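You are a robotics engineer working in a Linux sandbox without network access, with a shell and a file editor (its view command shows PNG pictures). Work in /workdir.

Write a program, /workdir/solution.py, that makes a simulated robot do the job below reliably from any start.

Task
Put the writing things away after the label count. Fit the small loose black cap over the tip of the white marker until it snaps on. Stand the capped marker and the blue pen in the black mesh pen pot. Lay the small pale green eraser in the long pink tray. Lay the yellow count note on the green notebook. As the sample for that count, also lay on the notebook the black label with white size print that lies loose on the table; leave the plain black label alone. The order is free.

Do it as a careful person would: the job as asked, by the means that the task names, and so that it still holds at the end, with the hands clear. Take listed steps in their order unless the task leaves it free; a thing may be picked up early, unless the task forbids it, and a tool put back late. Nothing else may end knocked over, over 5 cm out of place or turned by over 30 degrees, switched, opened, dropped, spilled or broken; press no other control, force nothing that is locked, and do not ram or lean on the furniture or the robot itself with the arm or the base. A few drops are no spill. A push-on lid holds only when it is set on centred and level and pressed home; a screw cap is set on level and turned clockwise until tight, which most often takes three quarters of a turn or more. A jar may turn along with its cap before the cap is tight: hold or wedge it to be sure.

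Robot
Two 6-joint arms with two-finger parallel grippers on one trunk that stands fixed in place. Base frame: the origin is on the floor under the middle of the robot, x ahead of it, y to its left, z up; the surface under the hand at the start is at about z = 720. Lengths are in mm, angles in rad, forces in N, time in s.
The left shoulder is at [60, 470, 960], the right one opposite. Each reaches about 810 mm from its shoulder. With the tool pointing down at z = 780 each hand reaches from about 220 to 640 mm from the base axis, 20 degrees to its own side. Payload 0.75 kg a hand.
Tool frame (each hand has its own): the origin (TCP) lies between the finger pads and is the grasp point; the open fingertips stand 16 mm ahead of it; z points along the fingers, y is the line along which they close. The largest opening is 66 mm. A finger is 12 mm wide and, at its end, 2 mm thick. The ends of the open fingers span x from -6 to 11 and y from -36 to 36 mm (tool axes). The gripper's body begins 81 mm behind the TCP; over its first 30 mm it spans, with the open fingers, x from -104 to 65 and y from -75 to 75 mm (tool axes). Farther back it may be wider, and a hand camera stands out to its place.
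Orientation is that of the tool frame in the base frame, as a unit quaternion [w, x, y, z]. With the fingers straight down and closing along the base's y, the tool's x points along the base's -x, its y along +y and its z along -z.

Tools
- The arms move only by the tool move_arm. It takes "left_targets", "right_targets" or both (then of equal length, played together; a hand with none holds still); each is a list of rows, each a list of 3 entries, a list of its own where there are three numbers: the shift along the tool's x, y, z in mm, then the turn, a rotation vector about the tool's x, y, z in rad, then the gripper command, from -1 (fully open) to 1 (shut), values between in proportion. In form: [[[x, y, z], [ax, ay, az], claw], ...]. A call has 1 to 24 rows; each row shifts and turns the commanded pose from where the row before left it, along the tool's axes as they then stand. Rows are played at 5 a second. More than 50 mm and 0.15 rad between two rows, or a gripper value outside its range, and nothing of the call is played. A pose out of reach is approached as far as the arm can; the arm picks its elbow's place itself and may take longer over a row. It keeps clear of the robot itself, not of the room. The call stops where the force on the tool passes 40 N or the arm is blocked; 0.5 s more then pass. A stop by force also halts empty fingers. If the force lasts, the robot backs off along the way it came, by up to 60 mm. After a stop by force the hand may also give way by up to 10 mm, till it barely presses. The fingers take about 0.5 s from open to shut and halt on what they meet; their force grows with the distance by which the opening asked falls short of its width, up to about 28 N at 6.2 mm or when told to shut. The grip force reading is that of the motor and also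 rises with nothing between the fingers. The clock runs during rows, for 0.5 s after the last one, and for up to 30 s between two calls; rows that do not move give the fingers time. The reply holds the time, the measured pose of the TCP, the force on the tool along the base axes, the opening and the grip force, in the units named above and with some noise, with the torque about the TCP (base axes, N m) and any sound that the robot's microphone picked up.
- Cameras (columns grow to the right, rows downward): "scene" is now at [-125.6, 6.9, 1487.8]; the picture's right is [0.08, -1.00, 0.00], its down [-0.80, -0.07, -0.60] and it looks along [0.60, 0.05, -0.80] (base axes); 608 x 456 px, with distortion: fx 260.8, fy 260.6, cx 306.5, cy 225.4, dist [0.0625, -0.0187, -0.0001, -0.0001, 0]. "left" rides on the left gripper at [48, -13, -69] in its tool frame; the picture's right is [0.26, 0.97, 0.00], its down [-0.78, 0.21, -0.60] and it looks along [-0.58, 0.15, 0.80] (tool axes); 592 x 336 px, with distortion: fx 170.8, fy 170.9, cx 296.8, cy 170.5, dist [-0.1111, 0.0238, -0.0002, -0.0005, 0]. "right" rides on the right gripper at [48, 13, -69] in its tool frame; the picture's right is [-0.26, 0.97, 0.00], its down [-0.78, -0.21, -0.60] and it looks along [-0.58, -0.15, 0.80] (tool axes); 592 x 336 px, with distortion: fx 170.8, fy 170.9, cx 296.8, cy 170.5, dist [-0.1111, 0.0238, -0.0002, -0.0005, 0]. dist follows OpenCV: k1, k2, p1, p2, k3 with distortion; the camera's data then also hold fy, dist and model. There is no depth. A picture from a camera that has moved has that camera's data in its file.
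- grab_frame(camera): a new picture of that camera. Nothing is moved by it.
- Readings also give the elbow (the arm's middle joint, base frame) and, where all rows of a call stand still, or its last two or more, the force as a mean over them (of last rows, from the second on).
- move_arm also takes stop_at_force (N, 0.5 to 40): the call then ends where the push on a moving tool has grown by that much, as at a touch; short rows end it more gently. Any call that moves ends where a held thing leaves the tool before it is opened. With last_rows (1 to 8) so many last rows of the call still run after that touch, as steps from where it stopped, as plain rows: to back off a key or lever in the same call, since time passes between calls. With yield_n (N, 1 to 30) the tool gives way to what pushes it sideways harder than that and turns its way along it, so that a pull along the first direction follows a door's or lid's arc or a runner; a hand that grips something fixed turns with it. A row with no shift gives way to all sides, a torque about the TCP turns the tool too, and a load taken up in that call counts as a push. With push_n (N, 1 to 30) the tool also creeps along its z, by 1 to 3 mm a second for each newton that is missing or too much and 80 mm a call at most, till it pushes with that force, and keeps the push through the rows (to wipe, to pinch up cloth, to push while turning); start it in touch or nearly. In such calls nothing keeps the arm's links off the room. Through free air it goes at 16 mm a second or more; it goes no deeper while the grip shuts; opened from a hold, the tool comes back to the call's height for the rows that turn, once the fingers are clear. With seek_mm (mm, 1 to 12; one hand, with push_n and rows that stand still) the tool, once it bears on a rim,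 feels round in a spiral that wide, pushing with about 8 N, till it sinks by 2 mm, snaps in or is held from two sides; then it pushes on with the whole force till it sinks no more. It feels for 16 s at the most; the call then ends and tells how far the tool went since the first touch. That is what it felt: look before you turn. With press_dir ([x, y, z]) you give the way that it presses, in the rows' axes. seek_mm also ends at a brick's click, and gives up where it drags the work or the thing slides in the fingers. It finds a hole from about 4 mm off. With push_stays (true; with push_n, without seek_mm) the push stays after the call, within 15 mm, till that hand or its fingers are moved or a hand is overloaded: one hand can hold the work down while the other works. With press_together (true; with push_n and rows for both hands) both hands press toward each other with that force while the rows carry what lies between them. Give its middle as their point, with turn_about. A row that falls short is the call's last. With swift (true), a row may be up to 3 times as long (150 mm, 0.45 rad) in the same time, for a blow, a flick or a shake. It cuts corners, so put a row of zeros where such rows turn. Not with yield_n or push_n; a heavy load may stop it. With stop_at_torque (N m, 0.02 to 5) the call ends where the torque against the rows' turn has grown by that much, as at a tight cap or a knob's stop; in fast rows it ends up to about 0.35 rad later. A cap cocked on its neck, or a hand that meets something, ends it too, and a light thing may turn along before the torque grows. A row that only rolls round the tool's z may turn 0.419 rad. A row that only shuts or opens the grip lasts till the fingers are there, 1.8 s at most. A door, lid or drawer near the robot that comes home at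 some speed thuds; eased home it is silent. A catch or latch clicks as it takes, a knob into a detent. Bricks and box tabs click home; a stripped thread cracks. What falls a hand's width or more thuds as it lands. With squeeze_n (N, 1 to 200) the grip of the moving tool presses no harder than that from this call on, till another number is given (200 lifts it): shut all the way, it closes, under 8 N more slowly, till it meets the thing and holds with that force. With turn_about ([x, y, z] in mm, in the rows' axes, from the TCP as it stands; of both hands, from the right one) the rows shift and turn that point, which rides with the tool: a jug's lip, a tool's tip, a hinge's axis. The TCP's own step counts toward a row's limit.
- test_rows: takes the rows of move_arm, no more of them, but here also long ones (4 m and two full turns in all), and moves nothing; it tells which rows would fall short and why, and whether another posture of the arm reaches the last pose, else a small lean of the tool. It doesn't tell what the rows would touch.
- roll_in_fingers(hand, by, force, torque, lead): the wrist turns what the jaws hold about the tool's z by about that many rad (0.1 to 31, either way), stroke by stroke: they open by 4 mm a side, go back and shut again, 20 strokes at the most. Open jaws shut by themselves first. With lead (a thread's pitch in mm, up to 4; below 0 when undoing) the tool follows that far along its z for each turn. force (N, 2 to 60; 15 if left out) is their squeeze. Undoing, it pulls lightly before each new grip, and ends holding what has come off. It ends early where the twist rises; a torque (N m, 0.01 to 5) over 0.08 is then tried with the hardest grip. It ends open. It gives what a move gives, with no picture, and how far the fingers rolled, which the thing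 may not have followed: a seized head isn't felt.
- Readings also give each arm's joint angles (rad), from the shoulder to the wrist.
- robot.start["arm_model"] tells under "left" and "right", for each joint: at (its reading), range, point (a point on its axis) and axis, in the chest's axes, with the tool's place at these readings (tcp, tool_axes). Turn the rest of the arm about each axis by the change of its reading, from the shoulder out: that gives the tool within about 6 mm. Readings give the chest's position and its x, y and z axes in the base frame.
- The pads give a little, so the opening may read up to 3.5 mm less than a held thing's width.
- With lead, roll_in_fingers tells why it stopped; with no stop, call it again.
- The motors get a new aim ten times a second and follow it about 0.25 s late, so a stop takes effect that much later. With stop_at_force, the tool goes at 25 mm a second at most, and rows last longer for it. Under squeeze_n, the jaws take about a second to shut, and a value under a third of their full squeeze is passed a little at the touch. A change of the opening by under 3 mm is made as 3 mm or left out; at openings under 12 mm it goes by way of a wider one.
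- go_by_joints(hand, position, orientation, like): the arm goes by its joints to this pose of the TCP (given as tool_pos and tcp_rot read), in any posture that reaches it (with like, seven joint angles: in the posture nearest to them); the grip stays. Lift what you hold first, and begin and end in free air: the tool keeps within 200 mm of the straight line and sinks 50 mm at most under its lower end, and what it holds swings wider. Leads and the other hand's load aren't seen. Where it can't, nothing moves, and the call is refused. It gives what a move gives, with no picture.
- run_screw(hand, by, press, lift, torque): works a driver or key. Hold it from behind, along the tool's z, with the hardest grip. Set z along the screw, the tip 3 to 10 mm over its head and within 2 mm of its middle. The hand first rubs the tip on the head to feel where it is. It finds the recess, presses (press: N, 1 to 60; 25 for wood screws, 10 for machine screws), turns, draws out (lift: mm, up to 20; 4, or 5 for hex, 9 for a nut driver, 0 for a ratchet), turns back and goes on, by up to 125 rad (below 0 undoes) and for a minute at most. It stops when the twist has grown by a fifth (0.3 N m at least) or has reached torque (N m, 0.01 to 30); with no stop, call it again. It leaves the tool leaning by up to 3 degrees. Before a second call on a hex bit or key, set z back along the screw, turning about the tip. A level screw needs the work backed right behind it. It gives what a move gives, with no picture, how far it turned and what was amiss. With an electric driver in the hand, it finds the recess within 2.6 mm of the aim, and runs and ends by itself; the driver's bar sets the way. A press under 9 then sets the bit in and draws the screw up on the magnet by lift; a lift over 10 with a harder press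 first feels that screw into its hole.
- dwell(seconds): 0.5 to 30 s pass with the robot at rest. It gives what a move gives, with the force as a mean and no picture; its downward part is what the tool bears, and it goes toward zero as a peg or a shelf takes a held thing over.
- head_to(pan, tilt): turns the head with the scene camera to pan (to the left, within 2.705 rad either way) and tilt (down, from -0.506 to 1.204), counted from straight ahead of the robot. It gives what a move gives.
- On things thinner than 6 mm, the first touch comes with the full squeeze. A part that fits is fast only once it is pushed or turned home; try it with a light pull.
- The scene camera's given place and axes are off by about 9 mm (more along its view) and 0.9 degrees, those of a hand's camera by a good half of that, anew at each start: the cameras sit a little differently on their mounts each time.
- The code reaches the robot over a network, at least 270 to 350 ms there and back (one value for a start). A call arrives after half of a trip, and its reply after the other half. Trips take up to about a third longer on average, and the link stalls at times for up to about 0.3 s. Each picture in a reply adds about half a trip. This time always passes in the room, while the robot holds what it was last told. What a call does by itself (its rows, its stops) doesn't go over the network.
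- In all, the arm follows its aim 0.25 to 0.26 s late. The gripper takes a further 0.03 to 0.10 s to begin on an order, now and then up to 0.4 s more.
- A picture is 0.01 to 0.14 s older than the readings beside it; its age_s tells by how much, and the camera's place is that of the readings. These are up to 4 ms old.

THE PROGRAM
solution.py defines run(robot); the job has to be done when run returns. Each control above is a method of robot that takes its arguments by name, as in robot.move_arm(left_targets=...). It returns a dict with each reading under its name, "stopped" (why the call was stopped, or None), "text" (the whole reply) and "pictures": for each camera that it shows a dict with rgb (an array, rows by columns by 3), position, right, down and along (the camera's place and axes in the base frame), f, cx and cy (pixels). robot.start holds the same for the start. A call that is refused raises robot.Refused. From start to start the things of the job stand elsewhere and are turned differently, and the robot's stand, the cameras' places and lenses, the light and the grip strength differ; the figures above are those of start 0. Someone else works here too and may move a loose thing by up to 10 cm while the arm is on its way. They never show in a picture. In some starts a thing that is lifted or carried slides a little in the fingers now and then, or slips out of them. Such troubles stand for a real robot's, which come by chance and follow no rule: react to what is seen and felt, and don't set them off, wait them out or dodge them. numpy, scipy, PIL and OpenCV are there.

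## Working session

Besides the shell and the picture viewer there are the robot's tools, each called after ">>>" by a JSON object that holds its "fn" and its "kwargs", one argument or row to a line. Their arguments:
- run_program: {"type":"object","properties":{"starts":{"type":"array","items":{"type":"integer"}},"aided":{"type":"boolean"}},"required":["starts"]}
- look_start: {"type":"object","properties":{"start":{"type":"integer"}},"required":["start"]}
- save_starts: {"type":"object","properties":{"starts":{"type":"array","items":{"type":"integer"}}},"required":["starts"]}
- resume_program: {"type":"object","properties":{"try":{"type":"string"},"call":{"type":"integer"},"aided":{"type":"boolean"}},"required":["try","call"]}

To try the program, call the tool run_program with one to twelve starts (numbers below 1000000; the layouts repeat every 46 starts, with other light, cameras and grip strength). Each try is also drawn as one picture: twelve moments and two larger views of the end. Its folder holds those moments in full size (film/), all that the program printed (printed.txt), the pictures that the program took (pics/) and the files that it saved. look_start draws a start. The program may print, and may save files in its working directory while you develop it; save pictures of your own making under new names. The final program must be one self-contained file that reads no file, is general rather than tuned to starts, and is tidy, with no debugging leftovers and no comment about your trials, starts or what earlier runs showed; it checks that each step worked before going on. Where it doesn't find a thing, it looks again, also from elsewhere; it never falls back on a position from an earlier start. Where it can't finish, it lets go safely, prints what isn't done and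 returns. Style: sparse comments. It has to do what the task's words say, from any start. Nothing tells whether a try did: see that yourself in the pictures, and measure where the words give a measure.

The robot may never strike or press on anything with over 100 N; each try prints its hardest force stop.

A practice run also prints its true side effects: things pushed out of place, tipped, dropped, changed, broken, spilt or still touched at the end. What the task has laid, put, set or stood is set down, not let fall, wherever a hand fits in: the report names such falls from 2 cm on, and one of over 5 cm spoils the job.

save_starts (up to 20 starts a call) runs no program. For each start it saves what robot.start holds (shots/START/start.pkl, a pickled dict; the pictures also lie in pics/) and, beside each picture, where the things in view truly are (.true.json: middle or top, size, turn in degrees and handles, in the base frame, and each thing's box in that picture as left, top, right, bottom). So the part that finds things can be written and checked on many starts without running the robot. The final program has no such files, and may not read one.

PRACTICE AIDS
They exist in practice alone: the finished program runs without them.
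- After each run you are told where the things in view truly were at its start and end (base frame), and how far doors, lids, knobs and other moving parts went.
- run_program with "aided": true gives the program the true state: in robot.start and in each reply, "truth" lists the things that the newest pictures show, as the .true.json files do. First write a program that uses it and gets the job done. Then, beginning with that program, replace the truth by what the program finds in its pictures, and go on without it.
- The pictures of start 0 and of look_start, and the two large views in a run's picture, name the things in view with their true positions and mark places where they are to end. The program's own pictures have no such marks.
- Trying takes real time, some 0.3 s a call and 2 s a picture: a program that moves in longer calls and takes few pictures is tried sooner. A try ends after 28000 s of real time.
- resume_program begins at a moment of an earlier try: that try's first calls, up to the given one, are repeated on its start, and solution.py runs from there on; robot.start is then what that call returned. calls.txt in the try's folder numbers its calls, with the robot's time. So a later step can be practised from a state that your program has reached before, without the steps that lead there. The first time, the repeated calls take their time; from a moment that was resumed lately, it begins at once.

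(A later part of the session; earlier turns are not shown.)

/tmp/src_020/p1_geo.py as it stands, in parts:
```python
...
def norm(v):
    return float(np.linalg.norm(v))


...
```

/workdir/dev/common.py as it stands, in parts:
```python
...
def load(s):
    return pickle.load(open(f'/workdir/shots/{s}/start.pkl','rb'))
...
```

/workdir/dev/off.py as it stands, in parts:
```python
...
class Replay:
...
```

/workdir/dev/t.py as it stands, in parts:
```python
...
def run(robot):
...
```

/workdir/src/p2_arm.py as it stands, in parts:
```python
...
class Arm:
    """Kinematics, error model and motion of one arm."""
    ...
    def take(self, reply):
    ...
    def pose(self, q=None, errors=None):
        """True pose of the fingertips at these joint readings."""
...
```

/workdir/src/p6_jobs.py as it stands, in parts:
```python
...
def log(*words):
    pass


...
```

```bash
cd /workdir; for s in 0 9 1 11; do grep -h -E 'LIFT|RESULT|FAIL' runs/023_start$s/dbg.txt | sed 's/before.*\[\[/[[/; s/got//; s/lifted//' | cut -c1-190 | paste - - | sed 's/\[[0-9]*|[0-9]*\] RESULT [a-z]* [0-9.]*//; s/LIFT//'; echo; done
```

```text
[40|0]  label 25.5 25.7 way 1 [[6, -12, -1], [-8, -12, -2], [-9, 11, -2], [5, 11, -2]] 1 hump 1.0	  True  True err 2.87 len 23.32 face 1 open 1.0 top 721.0 [721. 721. 721. 721.]
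[63|0]  label 25 22.8 way 1 [[-5, 9, 0], [9, 9, -1], [9, -11, -1], [-5, -11, -1]] 1 hump 1.0	  True  True err 4.1 len 23.85 face 1 open 1.0 top 721.0 [721. 721. 721. 721.]
[80|0]  label 24.5 24.5 way 1 [[-4, 11, -1], [9, 11, -1], [9, -11, -1], [-5, -11, -1]] 1 hump 0.0	  True  True err 1.74 len 23.77 face 1 open 1.0 top 721.0 [721. 721. 721. 721.]
[98|0]  label 26 25.4 way 1 [[-4, 11, -1], [10, 11, -1], [9, -12, -2], [-5, -11, -2]] 1 hump 1.0	  True  True err 1.39 len 23.6 face 1 open 1.0 top 721.0 [721. 721. 721. 721.]
[117|0]  label 25.5 25.2 way 1 [[-3, 11, -1], [10, 11, -1], [10, -12, -1], [-4, -11, -1]] 1 hump 0.0	  True  True err 2.66 len 23.09 face 1 open 1.0 top 721.0 [721. 721. 721. 721.]
[138|0]  label 25 25.0 way 1 [[-6, 10, -1], [8, 10, -1], [8, -12, -1], [-5, -13, -1]] 1 hump 0.0	  True  True err 1.66 len 23.77 face 1 open 1.0 top 721.0 [721. 721. 721. 721.]
[158|0]  label 24.5 24.0 way 1 [[10, -13, -1], [-5, -12, -1], [-5, 10, -1], [10, 10, -1]] 1 hump 1.0	  True  True err 0.64 len 23.54 face 1 open 1.0 top 721.0 [721. 721. 721. 721.]
[179|0]  label 26 25.7 way 1 [[-8, 12, -1], [5, 12, -2], [6, -12, -1], [-9, -12, -1]] 1 hump 1.0	  True  True err 3.3 len 24.52 face 1 open 1.0 top 721.0 [721. 721. 721. 721.]
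[198|0]  label 25 24.5 way 1 [[9, -12, -1], [-6, -12, -2], [-6, 10, -1], [8, 10, -2]] 1 hump 1.0	  True  True err 2.45 len 23.85 face 1 open 1.0 top 721.0 [721. 721. 721. 721.]
[256|0]  note 41 38.6 way 1 [[24, -20, -4], [-21, -19, -4], [-20, 18, -4], [24, 19, -4]] 1 hump 12.0	  True  True err 4.2 len 45.75 face 1 open 1.0 top 722.0 [722. 722. 720. 720.]
[278|0]  note 41 40.8 way 1 [[-23, 20, -3], [21, 20, -5], [20, -21, -2], [-24, -19, -1]] 1 hump 12.0	  True  True err 2.98 len 45.92 face 1 open 1.0 top 722.0 [722. 722. 720. 720.]
[298|0]  note 41 41.3 way 1 [[-21, 20, -3], [23, 19, -3], [20, -22, 0], [-23, -21, -5]] 1 hump 13.0	  True  True err 2.72 len 45.92 face 1 open 1.0 top 722.0 [722. 722. 720. 720.]

[41|0]  label 25.5 24.8 way 1 [[4, -12, -1], [-11, -12, -2], [-9, 11, -2], [5, 11, -1]] 1 hump 1.0	  True  True err 2.8 len 23.6 face 1 open 1.0 top 721.0 [721. 721. 721. 721.]
[62|0]  label 25 24.8 way 1 [[8, -11, -1], [-7, -12, -1], [-6, 10, -1], [8, 11, -1]] 1 hump 0.0	  True  True err 1.3 len 24.08 face 1 open 1.0 top 721.0 [721. 721. 721. 721.]
[84|0]  label 24.5 24.5 way 1 [[7, -12, -1], [-7, -12, -1], [-7, 10, 0], [7, 10, -1]] 1 hump 1.0	  True  True err 0.93 len 23.35 face 1 open 1.0 top 721.0 [721. 721. 721. 721.]
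[105|0]  label 26 25.6 way 1 [[-6, 11, -1], [9, 10, 0], [9, -12, 0], [-5, -12, -2]] 1 hump 2.0	  True  True err 1.96 len 23.54 face 1 open 1.0 top 721.0 [721. 721. 721. 721.]
[127|0]  label 25.5 25.2 way 1 [[-8, 11, -1], [7, 10, -1], [7, -12, 0], [-8, -12, -1]] 1 hump 1.0	  True  True err 0.61 len 23.6 face 1 open 1.0 top 721.0 [721. 721. 721. 721.]
[147|0]  label 25 25.6 way 1 [[-7, 9, 0], [6, 9, 0], [6, -11, 0], [-7, -10, 0]] 1 hump 0.0	  True  True err 31.96 len 23.43 face -1 open 1.0 top 721.0 [721. 721. 721. 721.]
[166|0]  label 24.5 22.7 way 1 [[-8, -11, -1], [6, -11, -1], [6, 10, 0], [-8, 9, -1]] -1 hump 5.0	  True  True err 2.6 len 23.09 face -1 open 1.0 top 721.0 [721. 721. 721. 721.]
[191|0]  label 26 25.9 way 1 [[-7, -12, -1], [6, -11, 0], [6, 11, -1], [-8, 11, -1]] -1 hump 2.0	  True  True err 2.91 len 23.77 face -1 open 1.0 top 721.0 [721. 721. 721. 721.]
[214|0]  label 25 24.5 way 1 [[-8, -11, -1], [5, -10, -1], [6, 11, 0], [-8, 10, -1]] -1 hump 4.0	  True  True err 7.01 len 23.32 face -1 open 1.0 top 721.0 [721. 721. 721. 721.]
[259|0]  note 41 39.2 way 0 [[20, 19, -6], [21, -21, -4], [-24, -21, 0], [-25, 19, -1]] 1 hump 14.0	  True  True err 0.47 len 46.25 face 1 open 1.0 top 721.0 [721. 721. 720. 720.]
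[284|0]  note 41 40.7 way 0 [[24, 20, -2], [25, -20, -2], [-21, -20, -1], [-22, 20, -4]] 1 hump 10.0	  True  True err 4.58 len 46.05 face 1 open 1.0 top 721.0 [721. 721. 720. 720.]
[305|0]  note 41 40.7 way 0 [[20, 20, -1], [20, -21, -3], [-26, -21, -3], [-26, 20, -2]] 1 hump 10.0	  True  True err 10.35 len 45.29 face 1 open 1.0 top 721.0 [721. 721. 720. 720.]

[39|91]  label 25.5 33.1 way 1 [[5, -17, 28], [-9, -17, 28], [-8, 7, 28], [6, 7, 28]] 1 hump 0.0	  False  False err 3.68 len 23.77 face 1 open 1.0 top 721.0 [721. 721. 721. 721.]
[53|0]  label 25 24.5 way 1 [[3, -13, -1], [-11, -13, -1], [-11, 9, -1], [3, 8, -1]] 1 hump 0.0	  True  True err 7.52 len 23.35 face 1 open 1.0 top 721.0 [721. 721. 721. 721.]
[71|0]  label 24.5 22.7 way 1 [[-4, 12, -1], [10, 11, -1], [10, -9, -1], [-4, -8, -1]] 1 hump 0.0	  True  True err 3.65 len 24.04 face 1 open 1.0 top 721.0 [721. 721. 721. 721.]
[90|0]  label 26 25.9 way 1 [[-5, 10, 0], [10, 11, -1], [10, -13, -1], [-4, -14, -1]] 1 hump 1.0	  True  True err 5.43 len 24.33 face 1 open 1.0 top 721.0 [721. 721. 721. 721.]
[111|0]  label 25.5 25.9 way 1 [[8, -13, -1], [-6, -13, -2], [-5, 11, -2], [9, 11, -2]] 1 hump 1.0	  True  True err 2.55 len 23.77 face 1 open 1.0 top 721.0 [721. 721. 721. 721.]
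[134|0]  label 25 24.8 way 1 [[8, -14, -1], [-6, -14, -1], [-6, 9, -1], [8, 8, -2]] 1 hump 1.0	  True  True err 3.74 len 23.09 face 1 open 1.0 top 721.0 [721. 721. 721. 721.]
[161|0]  label 24.5 24.5 way 1 [[-6, 13, -1], [8, 13, -1], [9, -9, -2], [-5, -8, -1]] 1 hump 1.0	  True  True err 3.74 len 21.93 face 1 open 1.0 top 722.0 [721. 721. 721. 722.]
[189|0]  label 26 25.6 way 1 [[9, -13, -1], [-5, -11, -1], [-5, 11, 0], [7, 9, -2]] 1 hump 2.0	  True  True err 1.27 len 23.41 face 1 open 1.0 top 722.0 [721. 721. 721. 722.]
[211|0]  label 25 24.8 way 1 [[-9, 9, -2], [5, 6, -1], [5, -15, -2], [-8, -13, -2]] 1 hump 1.0	  True  True err 4.02 len 21.93 face 1 open 1.0 top 722.0 [721. 721. 721. 722.]
[267|0]  note 41 39.2 way 1 [[21, -23, -5], [-23, -21, -11], [-23, 18, -7], [20, 17, 0]] 1 hump 19.0	  True  True err 0.85 len 46.14 face 1 open 1.0 top 722.0 [721. 722. 720. 720.]
[291|0]  note 41 39.2 way 1 [[-22, 17, -3], [22, 15, -4], [20, -24, 0], [-25, -22, -4]] 1 hump 15.0	  True  True err 6.77 len 45.8 face 1 open 1.0 top 721.0 [721. 721. 720. 720.]
[313|0]  note 41 40.7 way 1 [[-19, 20, -2], [25, 19, -4], [23, -22, -2], [-21, -21, -1]] 1 hump 12.0	  True  True err 5.23 len 45.19 face 1 open 1.0 top 721.0 [721. 721. 720. 720.]

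[65|131]  label 25.5 32.4 way 1 [[7, -14, 30], [-7, -14, 30], [-6, 11, 30], [8, 10, 30]] 1 hump 0.0	  False  False err 1.34 len 24.7 face 1 open 1.0 top 721.0 [721. 721. 721. 721.]
[82|0]  label 25 24.7 way 1 [[5, -14, -2], [-8, -14, -2], [-8, 9, -2], [6, 8, -2]] 1 hump 1.0	  True  True err 5.7 len 23.6 face 1 open 1.0 top 721.0 [721. 721. 721. 721.]
[102|0]  label 24.5 24.0 way 1 [[7, -14, -1], [-6, -14, -2], [-6, 8, -1], [7, 8, -2]] 1 hump 1.0	  True  True err 4.41 len 23.71 face 1 open 1.0 top 721.0 [721. 721. 721. 721.]
[123|0]  label 26 25.7 way 1 [[9, -12, -1], [-5, -12, -1], [-5, 12, -1], [10, 12, -1]] 1 hump 0.0	  True  True err 4.46 len 23.54 face 1 open 1.0 top 721.0 [721. 721. 721. 721.]
[144|0]  label 25.5 25.7 way 1 [[6, -15, -1], [-8, -13, -3], [-8, 9, -3], [6, 8, -1]] 1 hump 2.0	  True  True err 3.44 len 23.54 face 1 open 1.0 top 721.0 [721. 721. 721. 721.]
[161|0]  label 25 24.7 way 1 [[-6, 13, 0], [8, 13, -1], [9, -9, -2], [-5, -8, 0]] 1 hump 2.0	  True  True err 5.95 len 22.47 face 1 open 1.0 top 721.0 [721. 721. 721. 721.]
[184|336]  label 24.5 32.6 way 1 [[8, -10, 30], [-5, -11, 29], [-6, 9, 29], [6, 9, 27]] 1 hump 3.0	  False  False err 2.77 len 19.72 face 1 open 1.0 top 724.0 [721. 722. 722. 724.]
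[202|363]  label 26 33.4 way 1 [[7, -5, 30], [-6, -4, 29], [-6, 14, 29], [6, 14, 27]] 1 hump 3.0	  False  False err 4.6 len 18.87 face 1 open 1.0 top 724.0 [721. 722. 722. 724.]
[220|390]  label 25 33.6 way 1 [[8, -11, 31], [-6, -10, 30], [-4, 10, 30], [8, 8, 28]] 1 hump 3.0	  False  False err 2.83 len 20.0 face 1 open 1.0 top 724.0 [721. 722. 722. 724.]
[275|0]  note 41 41.0 way 1 [[21, -23, -2], [-24, -23, -6], [-23, 18, -3], [21, 17, -1]] 1 hump 12.0	  True  True err 3.99 len 46.86 face 1 open 1.0 top 722.0 [722. 722. 720. 720.]
[299|0]  note 41 41.5 way 1 [[24, -24, -5], [-21, -24, -4], [-21, 18, -5], [22, 17, 0]] 1 hump 14.0	  True  True err 5.54 len 45.93 face 1 open 1.0 top 722.0 [722. 722. 720. 720.]
[326|0]  note 41 41.8 way 1 [[-23, 21, -4], [21, 20, -3], [20, -19, -2], [-24, -18, -2]] 1 hump 12.0	  True  True err 78.71 len 46.08 face 1 open 1.0 top 721.0 [721. 721. 720. 720.]
```

```bash
cd /workdir/dev; cat > /tmp/m.py <<'EOF'
import sys; sys.path.insert(0,'/workdir/dev')
from off import *
def show(run,k0,k1,name):
    r=Replay(run); s=run.split('start')[1]; c=pickle.load(open(f'/workdir/dev/005_start{s}.cal','rb')); a=Arm(r,'left'); a.errors,a.mount=c['left']
    for i,(n,kw,rep) in enumerate(r.log[:k1]):
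        if 'left_tool_pos' in rep: a.take(rep)
        if i+1>=k0:
            t=[(t['centre'],t['own_corners']) for t in rep.get('truth') or [] if t['name']==name]
            rows=kw.get('left_targets',[])
            print(i+1,n,len(rows),rep.get('time'),a.pose()[0]-c['gauge'],a.width,[round((1-x[2])*33,1) for x in rows[:1]+rows[-1:]],rep.get('stopped'),t, 'maxrow',max([round(norm(x[0])) for x in rows],default=0),[l for l in rep['text'].split('\n') if 'heard' in l])
    print()
show('023_start9',143,156,'lone size label'); show('023_start11',323,336,'count note'); show('022_start9',198,209,'count note')
EOF
python3 /tmp/m.py
```

```text
143 move_arm 4 248.1 [366.3 131.5 719. ] 33.5 [33.0, 33.0] None [([365.0, 130.0, 721.0], [[379.0, 132.0, 721.0], [370.0, 143.0, 721.0], [351.0, 129.0, 721.0], [360.0, 118.0, 721.0]])] maxrow 4 []
144 move_arm 4 249.7 [369.3 134.2 719.1] 23.8 [29.2, 25.0] None [([368.0, 133.0, 721.0], [[381.0, 134.0, 721.0], [372.0, 145.0, 721.0], [356.0, 132.0, 721.0], [365.0, 122.0, 721.0]])] maxrow 0 []
145 move_arm 4 251.8 [371.3 133.9 728.7] 23.0 [25.0, 25.0] None [([370.0, 133.0, 728.0], [[383.0, 134.0, 730.0], [374.0, 144.0, 729.0], [358.0, 132.0, 730.0], [367.0, 121.0, 730.0]])] maxrow 31 []
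146 move_arm 6 254.3 [366.  129.7 777.1] 25.6 [25.0, 25.0] None [([365.0, 129.0, 777.0], [[378.0, 131.0, 777.0], [370.0, 141.0, 778.0], [351.0, 128.0, 778.0], [360.0, 117.0, 778.0]])] maxrow 14 []
147 grab_frame 0 None [366.  129.7 777.1] 25.6 [] None [([365.0, 129.0, 775.0], [[377.0, 130.0, 778.0], [369.0, 140.0, 778.0], [353.0, 128.0, 778.0], [362.0, 118.0, 778.0]])] maxrow 0 []
148 move_arm 24 260.6 [426.3 225.5 757. ] 25.6 [25.0, 25.0] None [([403.0, 206.0, 721.0], [[401.0, 192.0, 721.0], [391.0, 202.0, 721.0], [406.0, 220.0, 721.0], [416.0, 210.0, 721.0]])] maxrow 22 []
149 move_arm 3 262.0 [427.4 224.5 729.7] 25.6 [25.0, 25.0] None [([403.0, 206.0, 721.0], [[401.0, 192.0, 721.0], [391.0, 202.0, 721.0], [406.0, 220.0, 721.0], [416.0, 210.0, 721.0]])] maxrow 15 []
150 move_arm 2 263.2 [425.1 225.6 728.6] 25.6 [25.0, 25.0] None [([403.0, 206.0, 721.0], [[401.0, 192.0, 721.0], [391.0, 202.0, 721.0], [406.0, 220.0, 721.0], [416.0, 210.0, 721.0]])] maxrow 2 []
151 move_arm 4 264.8 [424.8 224.8 719.5] 25.6 [25.0, 25.0] None [([403.0, 206.0, 721.0], [[401.0, 192.0, 721.0], [391.0, 202.0, 721.0], [406.0, 220.0, 721.0], [416.0, 210.0, 721.0]])] maxrow 3 []
152 move_arm 5 267.4 [424.9 225.  719.6] 32.4 [28.1, 33.0] None [([403.0, 206.0, 721.0], [[401.0, 192.0, 721.0], [391.0, 202.0, 721.0], [406.0, 220.0, 721.0], [416.0, 210.0, 721.0]])] maxrow 0 []
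153 move_arm 4 269.0 [426.1 224.  727.3] 32.4 [33.0, 33.0] None [([403.0, 206.0, 721.0], [[401.0, 192.0, 721.0], [391.0, 202.0, 721.0], [406.0, 220.0, 721.0], [416.0, 210.0, 721.0]])] maxrow 21 []
154 move_arm 5 270.8 [425.3 224.3 775.4] 32.4 [33.0, 33.0] None [([403.0, 206.0, 721.0], [[401.0, 192.0, 721.0], [391.0, 202.0, 721.0], [406.0, 220.0, 721.0], [416.0, 210.0, 721.0]])] maxrow 15 []
155 grab_frame 0 None [425.3 224.3 775.4] 32.4 [] None [([403.0, 206.0, 721.0], [[401.0, 192.0, 721.0], [391.0, 202.0, 721.0], [406.0, 220.0, 721.0], [416.0, 210.0, 721.0]])] maxrow 0 []
156 move_arm 24 276.9 [406.8 203.9 764.8] 32.4 [33.0, 33.0] None [([403.0, 206.0, 721.0], [[401.0, 192.0, 721.0], [391.0, 202.0, 721.0], [406.0, 220.0, 721.0], [416.0, 210.0, 721.0]])] maxrow 21 []

323 move_arm 4 573.7 [339.6  12.5 719.4] 38.6 [41.0, 41.0] None [([337.0, 13.0, 729.0], [[322.0, 38.0, 724.0], [314.0, -5.0, 723.0], [351.0, -12.0, 722.0], [360.0, 31.0, 722.0]])] maxrow 29 []
324 move_arm 4 575.9 [341.   11.4 728.4] 41.5 [41.0, 41.0] None [([338.0, 12.0, 736.0], [[322.0, 38.0, 732.0], [314.0, -5.0, 732.0], [354.0, -13.0, 731.0], [363.0, 30.0, 731.0]])] maxrow 3 []
325 move_arm 6 578.5 [336.2  12.5 776.5] 41.8 [41.0, 41.0] None [([334.0, 13.0, 784.0], [[318.0, 39.0, 780.0], [309.0, -4.0, 780.0], [349.0, -12.0, 779.0], [358.0, 31.0, 779.0]])] maxrow 10 []
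326 grab_frame 0 None [336.2  12.5 776.5] 41.8 [] None [([334.0, 13.0, 785.0], [[319.0, 39.0, 780.0], [310.0, -4.0, 780.0], [348.0, -12.0, 779.0], [357.0, 31.0, 779.0]])] maxrow 0 []
327 move_arm 24 584.9 [307.  145.2 766.6] 41.8 [41.0, 41.0] None [([295.0, 112.0, 720.0], [[286.0, 82.0, 721.0], [325.0, 102.0, 721.0], [304.0, 143.0, 720.0], [265.0, 123.0, 720.0]])] maxrow 7 []
328 move_arm 9 587.6 [290.3 187.2 757.5] 41.8 [41.0, 41.0] None [([295.0, 112.0, 720.0], [[286.0, 82.0, 721.0], [325.0, 102.0, 721.0], [304.0, 143.0, 720.0], [265.0, 123.0, 720.0]])] maxrow 19 []
329 move_arm 3 589.1 [288.7 192.  729.5] 41.8 [41.0, 41.0] None [([295.0, 112.0, 720.0], [[286.0, 82.0, 721.0], [325.0, 102.0, 721.0], [304.0, 143.0, 720.0], [265.0, 123.0, 720.0]])] maxrow 17 []
330 move_arm 2 590.4 [288.5 192.4 728.8] 41.8 [41.0, 41.0] None [([295.0, 112.0, 720.0], [[286.0, 82.0, 721.0], [325.0, 102.0, 721.0], [304.0, 143.0, 720.0], [265.0, 123.0, 720.0]])] maxrow 1 []
331 move_arm 2 591.6 [286.5 193.1 728.1] 41.8 [41.0, 41.0] None [([295.0, 112.0, 720.0], [[286.0, 82.0, 721.0], [325.0, 102.0, 721.0], [304.0, 143.0, 720.0], [265.0, 123.0, 720.0]])] maxrow 2 []
332 move_arm 4 593.3 [288.4 190.9 719.4] 41.8 [41.0, 41.0] None [([295.0, 112.0, 720.0], [[286.0, 82.0, 721.0], [325.0, 102.0, 721.0], [304.0, 143.0, 720.0], [265.0, 123.0, 720.0]])] maxrow 6 []
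333 move_arm 5 595.2 [290.3 190.1 719.6] 52.3 [45.5, 53.0] None [([295.0, 112.0, 720.0], [[286.0, 82.0, 721.0], [325.0, 102.0, 721.0], [304.0, 143.0, 720.0], [265.0, 123.0, 720.0]])] maxrow 0 []
334 move_arm 4 596.9 [293.  186.2 728.8] 52.6 [53.0, 53.0] None [([295.0, 112.0, 720.0], [[286.0, 82.0, 721.0], [325.0, 102.0, 721.0], [304.0, 143.0, 720.0], [265.0, 123.0, 720.0]])] maxrow 19 []
335 move_arm 5 598.8 [287.9 192.9 774.1] 52.6 [53.0, 53.0] None [([295.0, 112.0, 720.0], [[286.0, 82.0, 721.0], [325.0, 102.0, 721.0], [304.0, 143.0, 720.0], [265.0, 123.0, 720.0]])] maxrow 13 []
336 grab_frame 0 None [287.9 192.9 774.1] 52.6 [] None [([295.0, 112.0, 720.0], [[286.0, 82.0, 721.0], [325.0, 102.0, 721.0], [304.0, 143.0, 720.0], [265.0, 123.0, 720.0]])] maxrow 0 []

198 move_arm 5 345.9 [305.1  88.1 718.9] 42.8 [49.2, 42.5] None [([306.0, 86.0, 722.0], [[288.0, 112.0, 721.0], [279.0, 70.0, 727.0], [324.0, 61.0, 730.0], [333.0, 102.0, 720.0]])] maxrow 0 []
199 move_arm 4 347.2 [305.3  88.4 719.1] 42.1 [42.5, 42.5] stopped in row 1 (left hand): the held thing left the tool; the commanded pose is now the measured one [([306.0, 86.0, 722.0], [[288.0, 112.0, 721.0], [279.0, 70.0, 726.0], [324.0, 61.0, 730.0], [333.0, 102.0, 720.0]])] maxrow 30 []
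200 move_arm 7 349.4 [307.3  86.3 777.3] 42.1 [42.5, 42.5] None [([308.0, 85.0, 780.0], [[290.0, 110.0, 777.0], [281.0, 70.0, 786.0], [325.0, 60.0, 789.0], [335.0, 100.0, 776.0]])] maxrow 20 []
201 grab_frame 0 None [307.3  86.3 777.3] 42.1 [] None [([308.0, 84.0, 780.0], [[290.0, 110.0, 778.0], [281.0, 70.0, 786.0], [325.0, 60.0, 789.0], [335.0, 100.0, 776.0]])] maxrow 0 []
202 move_arm 10 352.8 [419.4 150.6 750.2] 42.1 [42.5, 42.5] None [([389.0, 146.0, 720.0], [[365.0, 125.0, 720.0], [367.0, 169.0, 720.0], [413.0, 167.0, 720.0], [411.0, 123.0, 720.0]])] maxrow 34 []
203 move_arm 3 354.2 [423.3 151.2 727.7] 42.1 [42.5, 42.5] None [([389.0, 146.0, 720.0], [[365.0, 125.0, 720.0], [367.0, 169.0, 720.0], [413.0, 167.0, 720.0], [411.0, 123.0, 720.0]])] maxrow 12 []
204 move_arm 2 355.3 [424.8 150.2 727.9] 42.1 [42.5, 42.5] None [([389.0, 146.0, 720.0], [[365.0, 125.0, 720.0], [367.0, 169.0, 720.0], [413.0, 167.0, 720.0], [411.0, 123.0, 720.0]])] maxrow 2 []
205 move_arm 4 356.9 [425.5 149.3 720.2] 42.1 [42.5, 42.5] None [([389.0, 146.0, 720.0], [[365.0, 125.0, 720.0], [367.0, 169.0, 720.0], [413.0, 167.0, 720.0], [411.0, 123.0, 720.0]])] maxrow 3 []
206 move_arm 5 358.7 [426.3 147.7 720.2] 52.6 [45.7, 53.0] None [([389.0, 146.0, 720.0], [[365.0, 125.0, 720.0], [367.0, 169.0, 720.0], [413.0, 167.0, 720.0], [411.0, 123.0, 720.0]])] maxrow 0 []
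207 move_arm 4 360.3 [426.2 145.8 724.4] 52.6 [53.0, 53.0] None [([389.0, 146.0, 720.0], [[365.0, 125.0, 720.0], [367.0, 169.0, 720.0], [413.0, 167.0, 720.0], [411.0, 123.0, 720.0]])] maxrow 20 []
208 move_arm 5 362.1 [425.1 146.1 777.2] 52.6 [53.0, 53.0] None [([389.0, 146.0, 720.0], [[365.0, 125.0, 720.0], [367.0, 169.0, 720.0], [413.0, 167.0, 720.0], [411.0, 123.0, 720.0]])] maxrow 17 []
209 grab_frame 0 None [425.1 146.1 777.2] 52.6 [] None [([389.0, 146.0, 720.0], [[365.0, 125.0, 720.0], [367.0, 169.0, 720.0], [413.0, 167.0, 720.0], [411.0, 123.0, 720.0]])] maxrow 0 []
```

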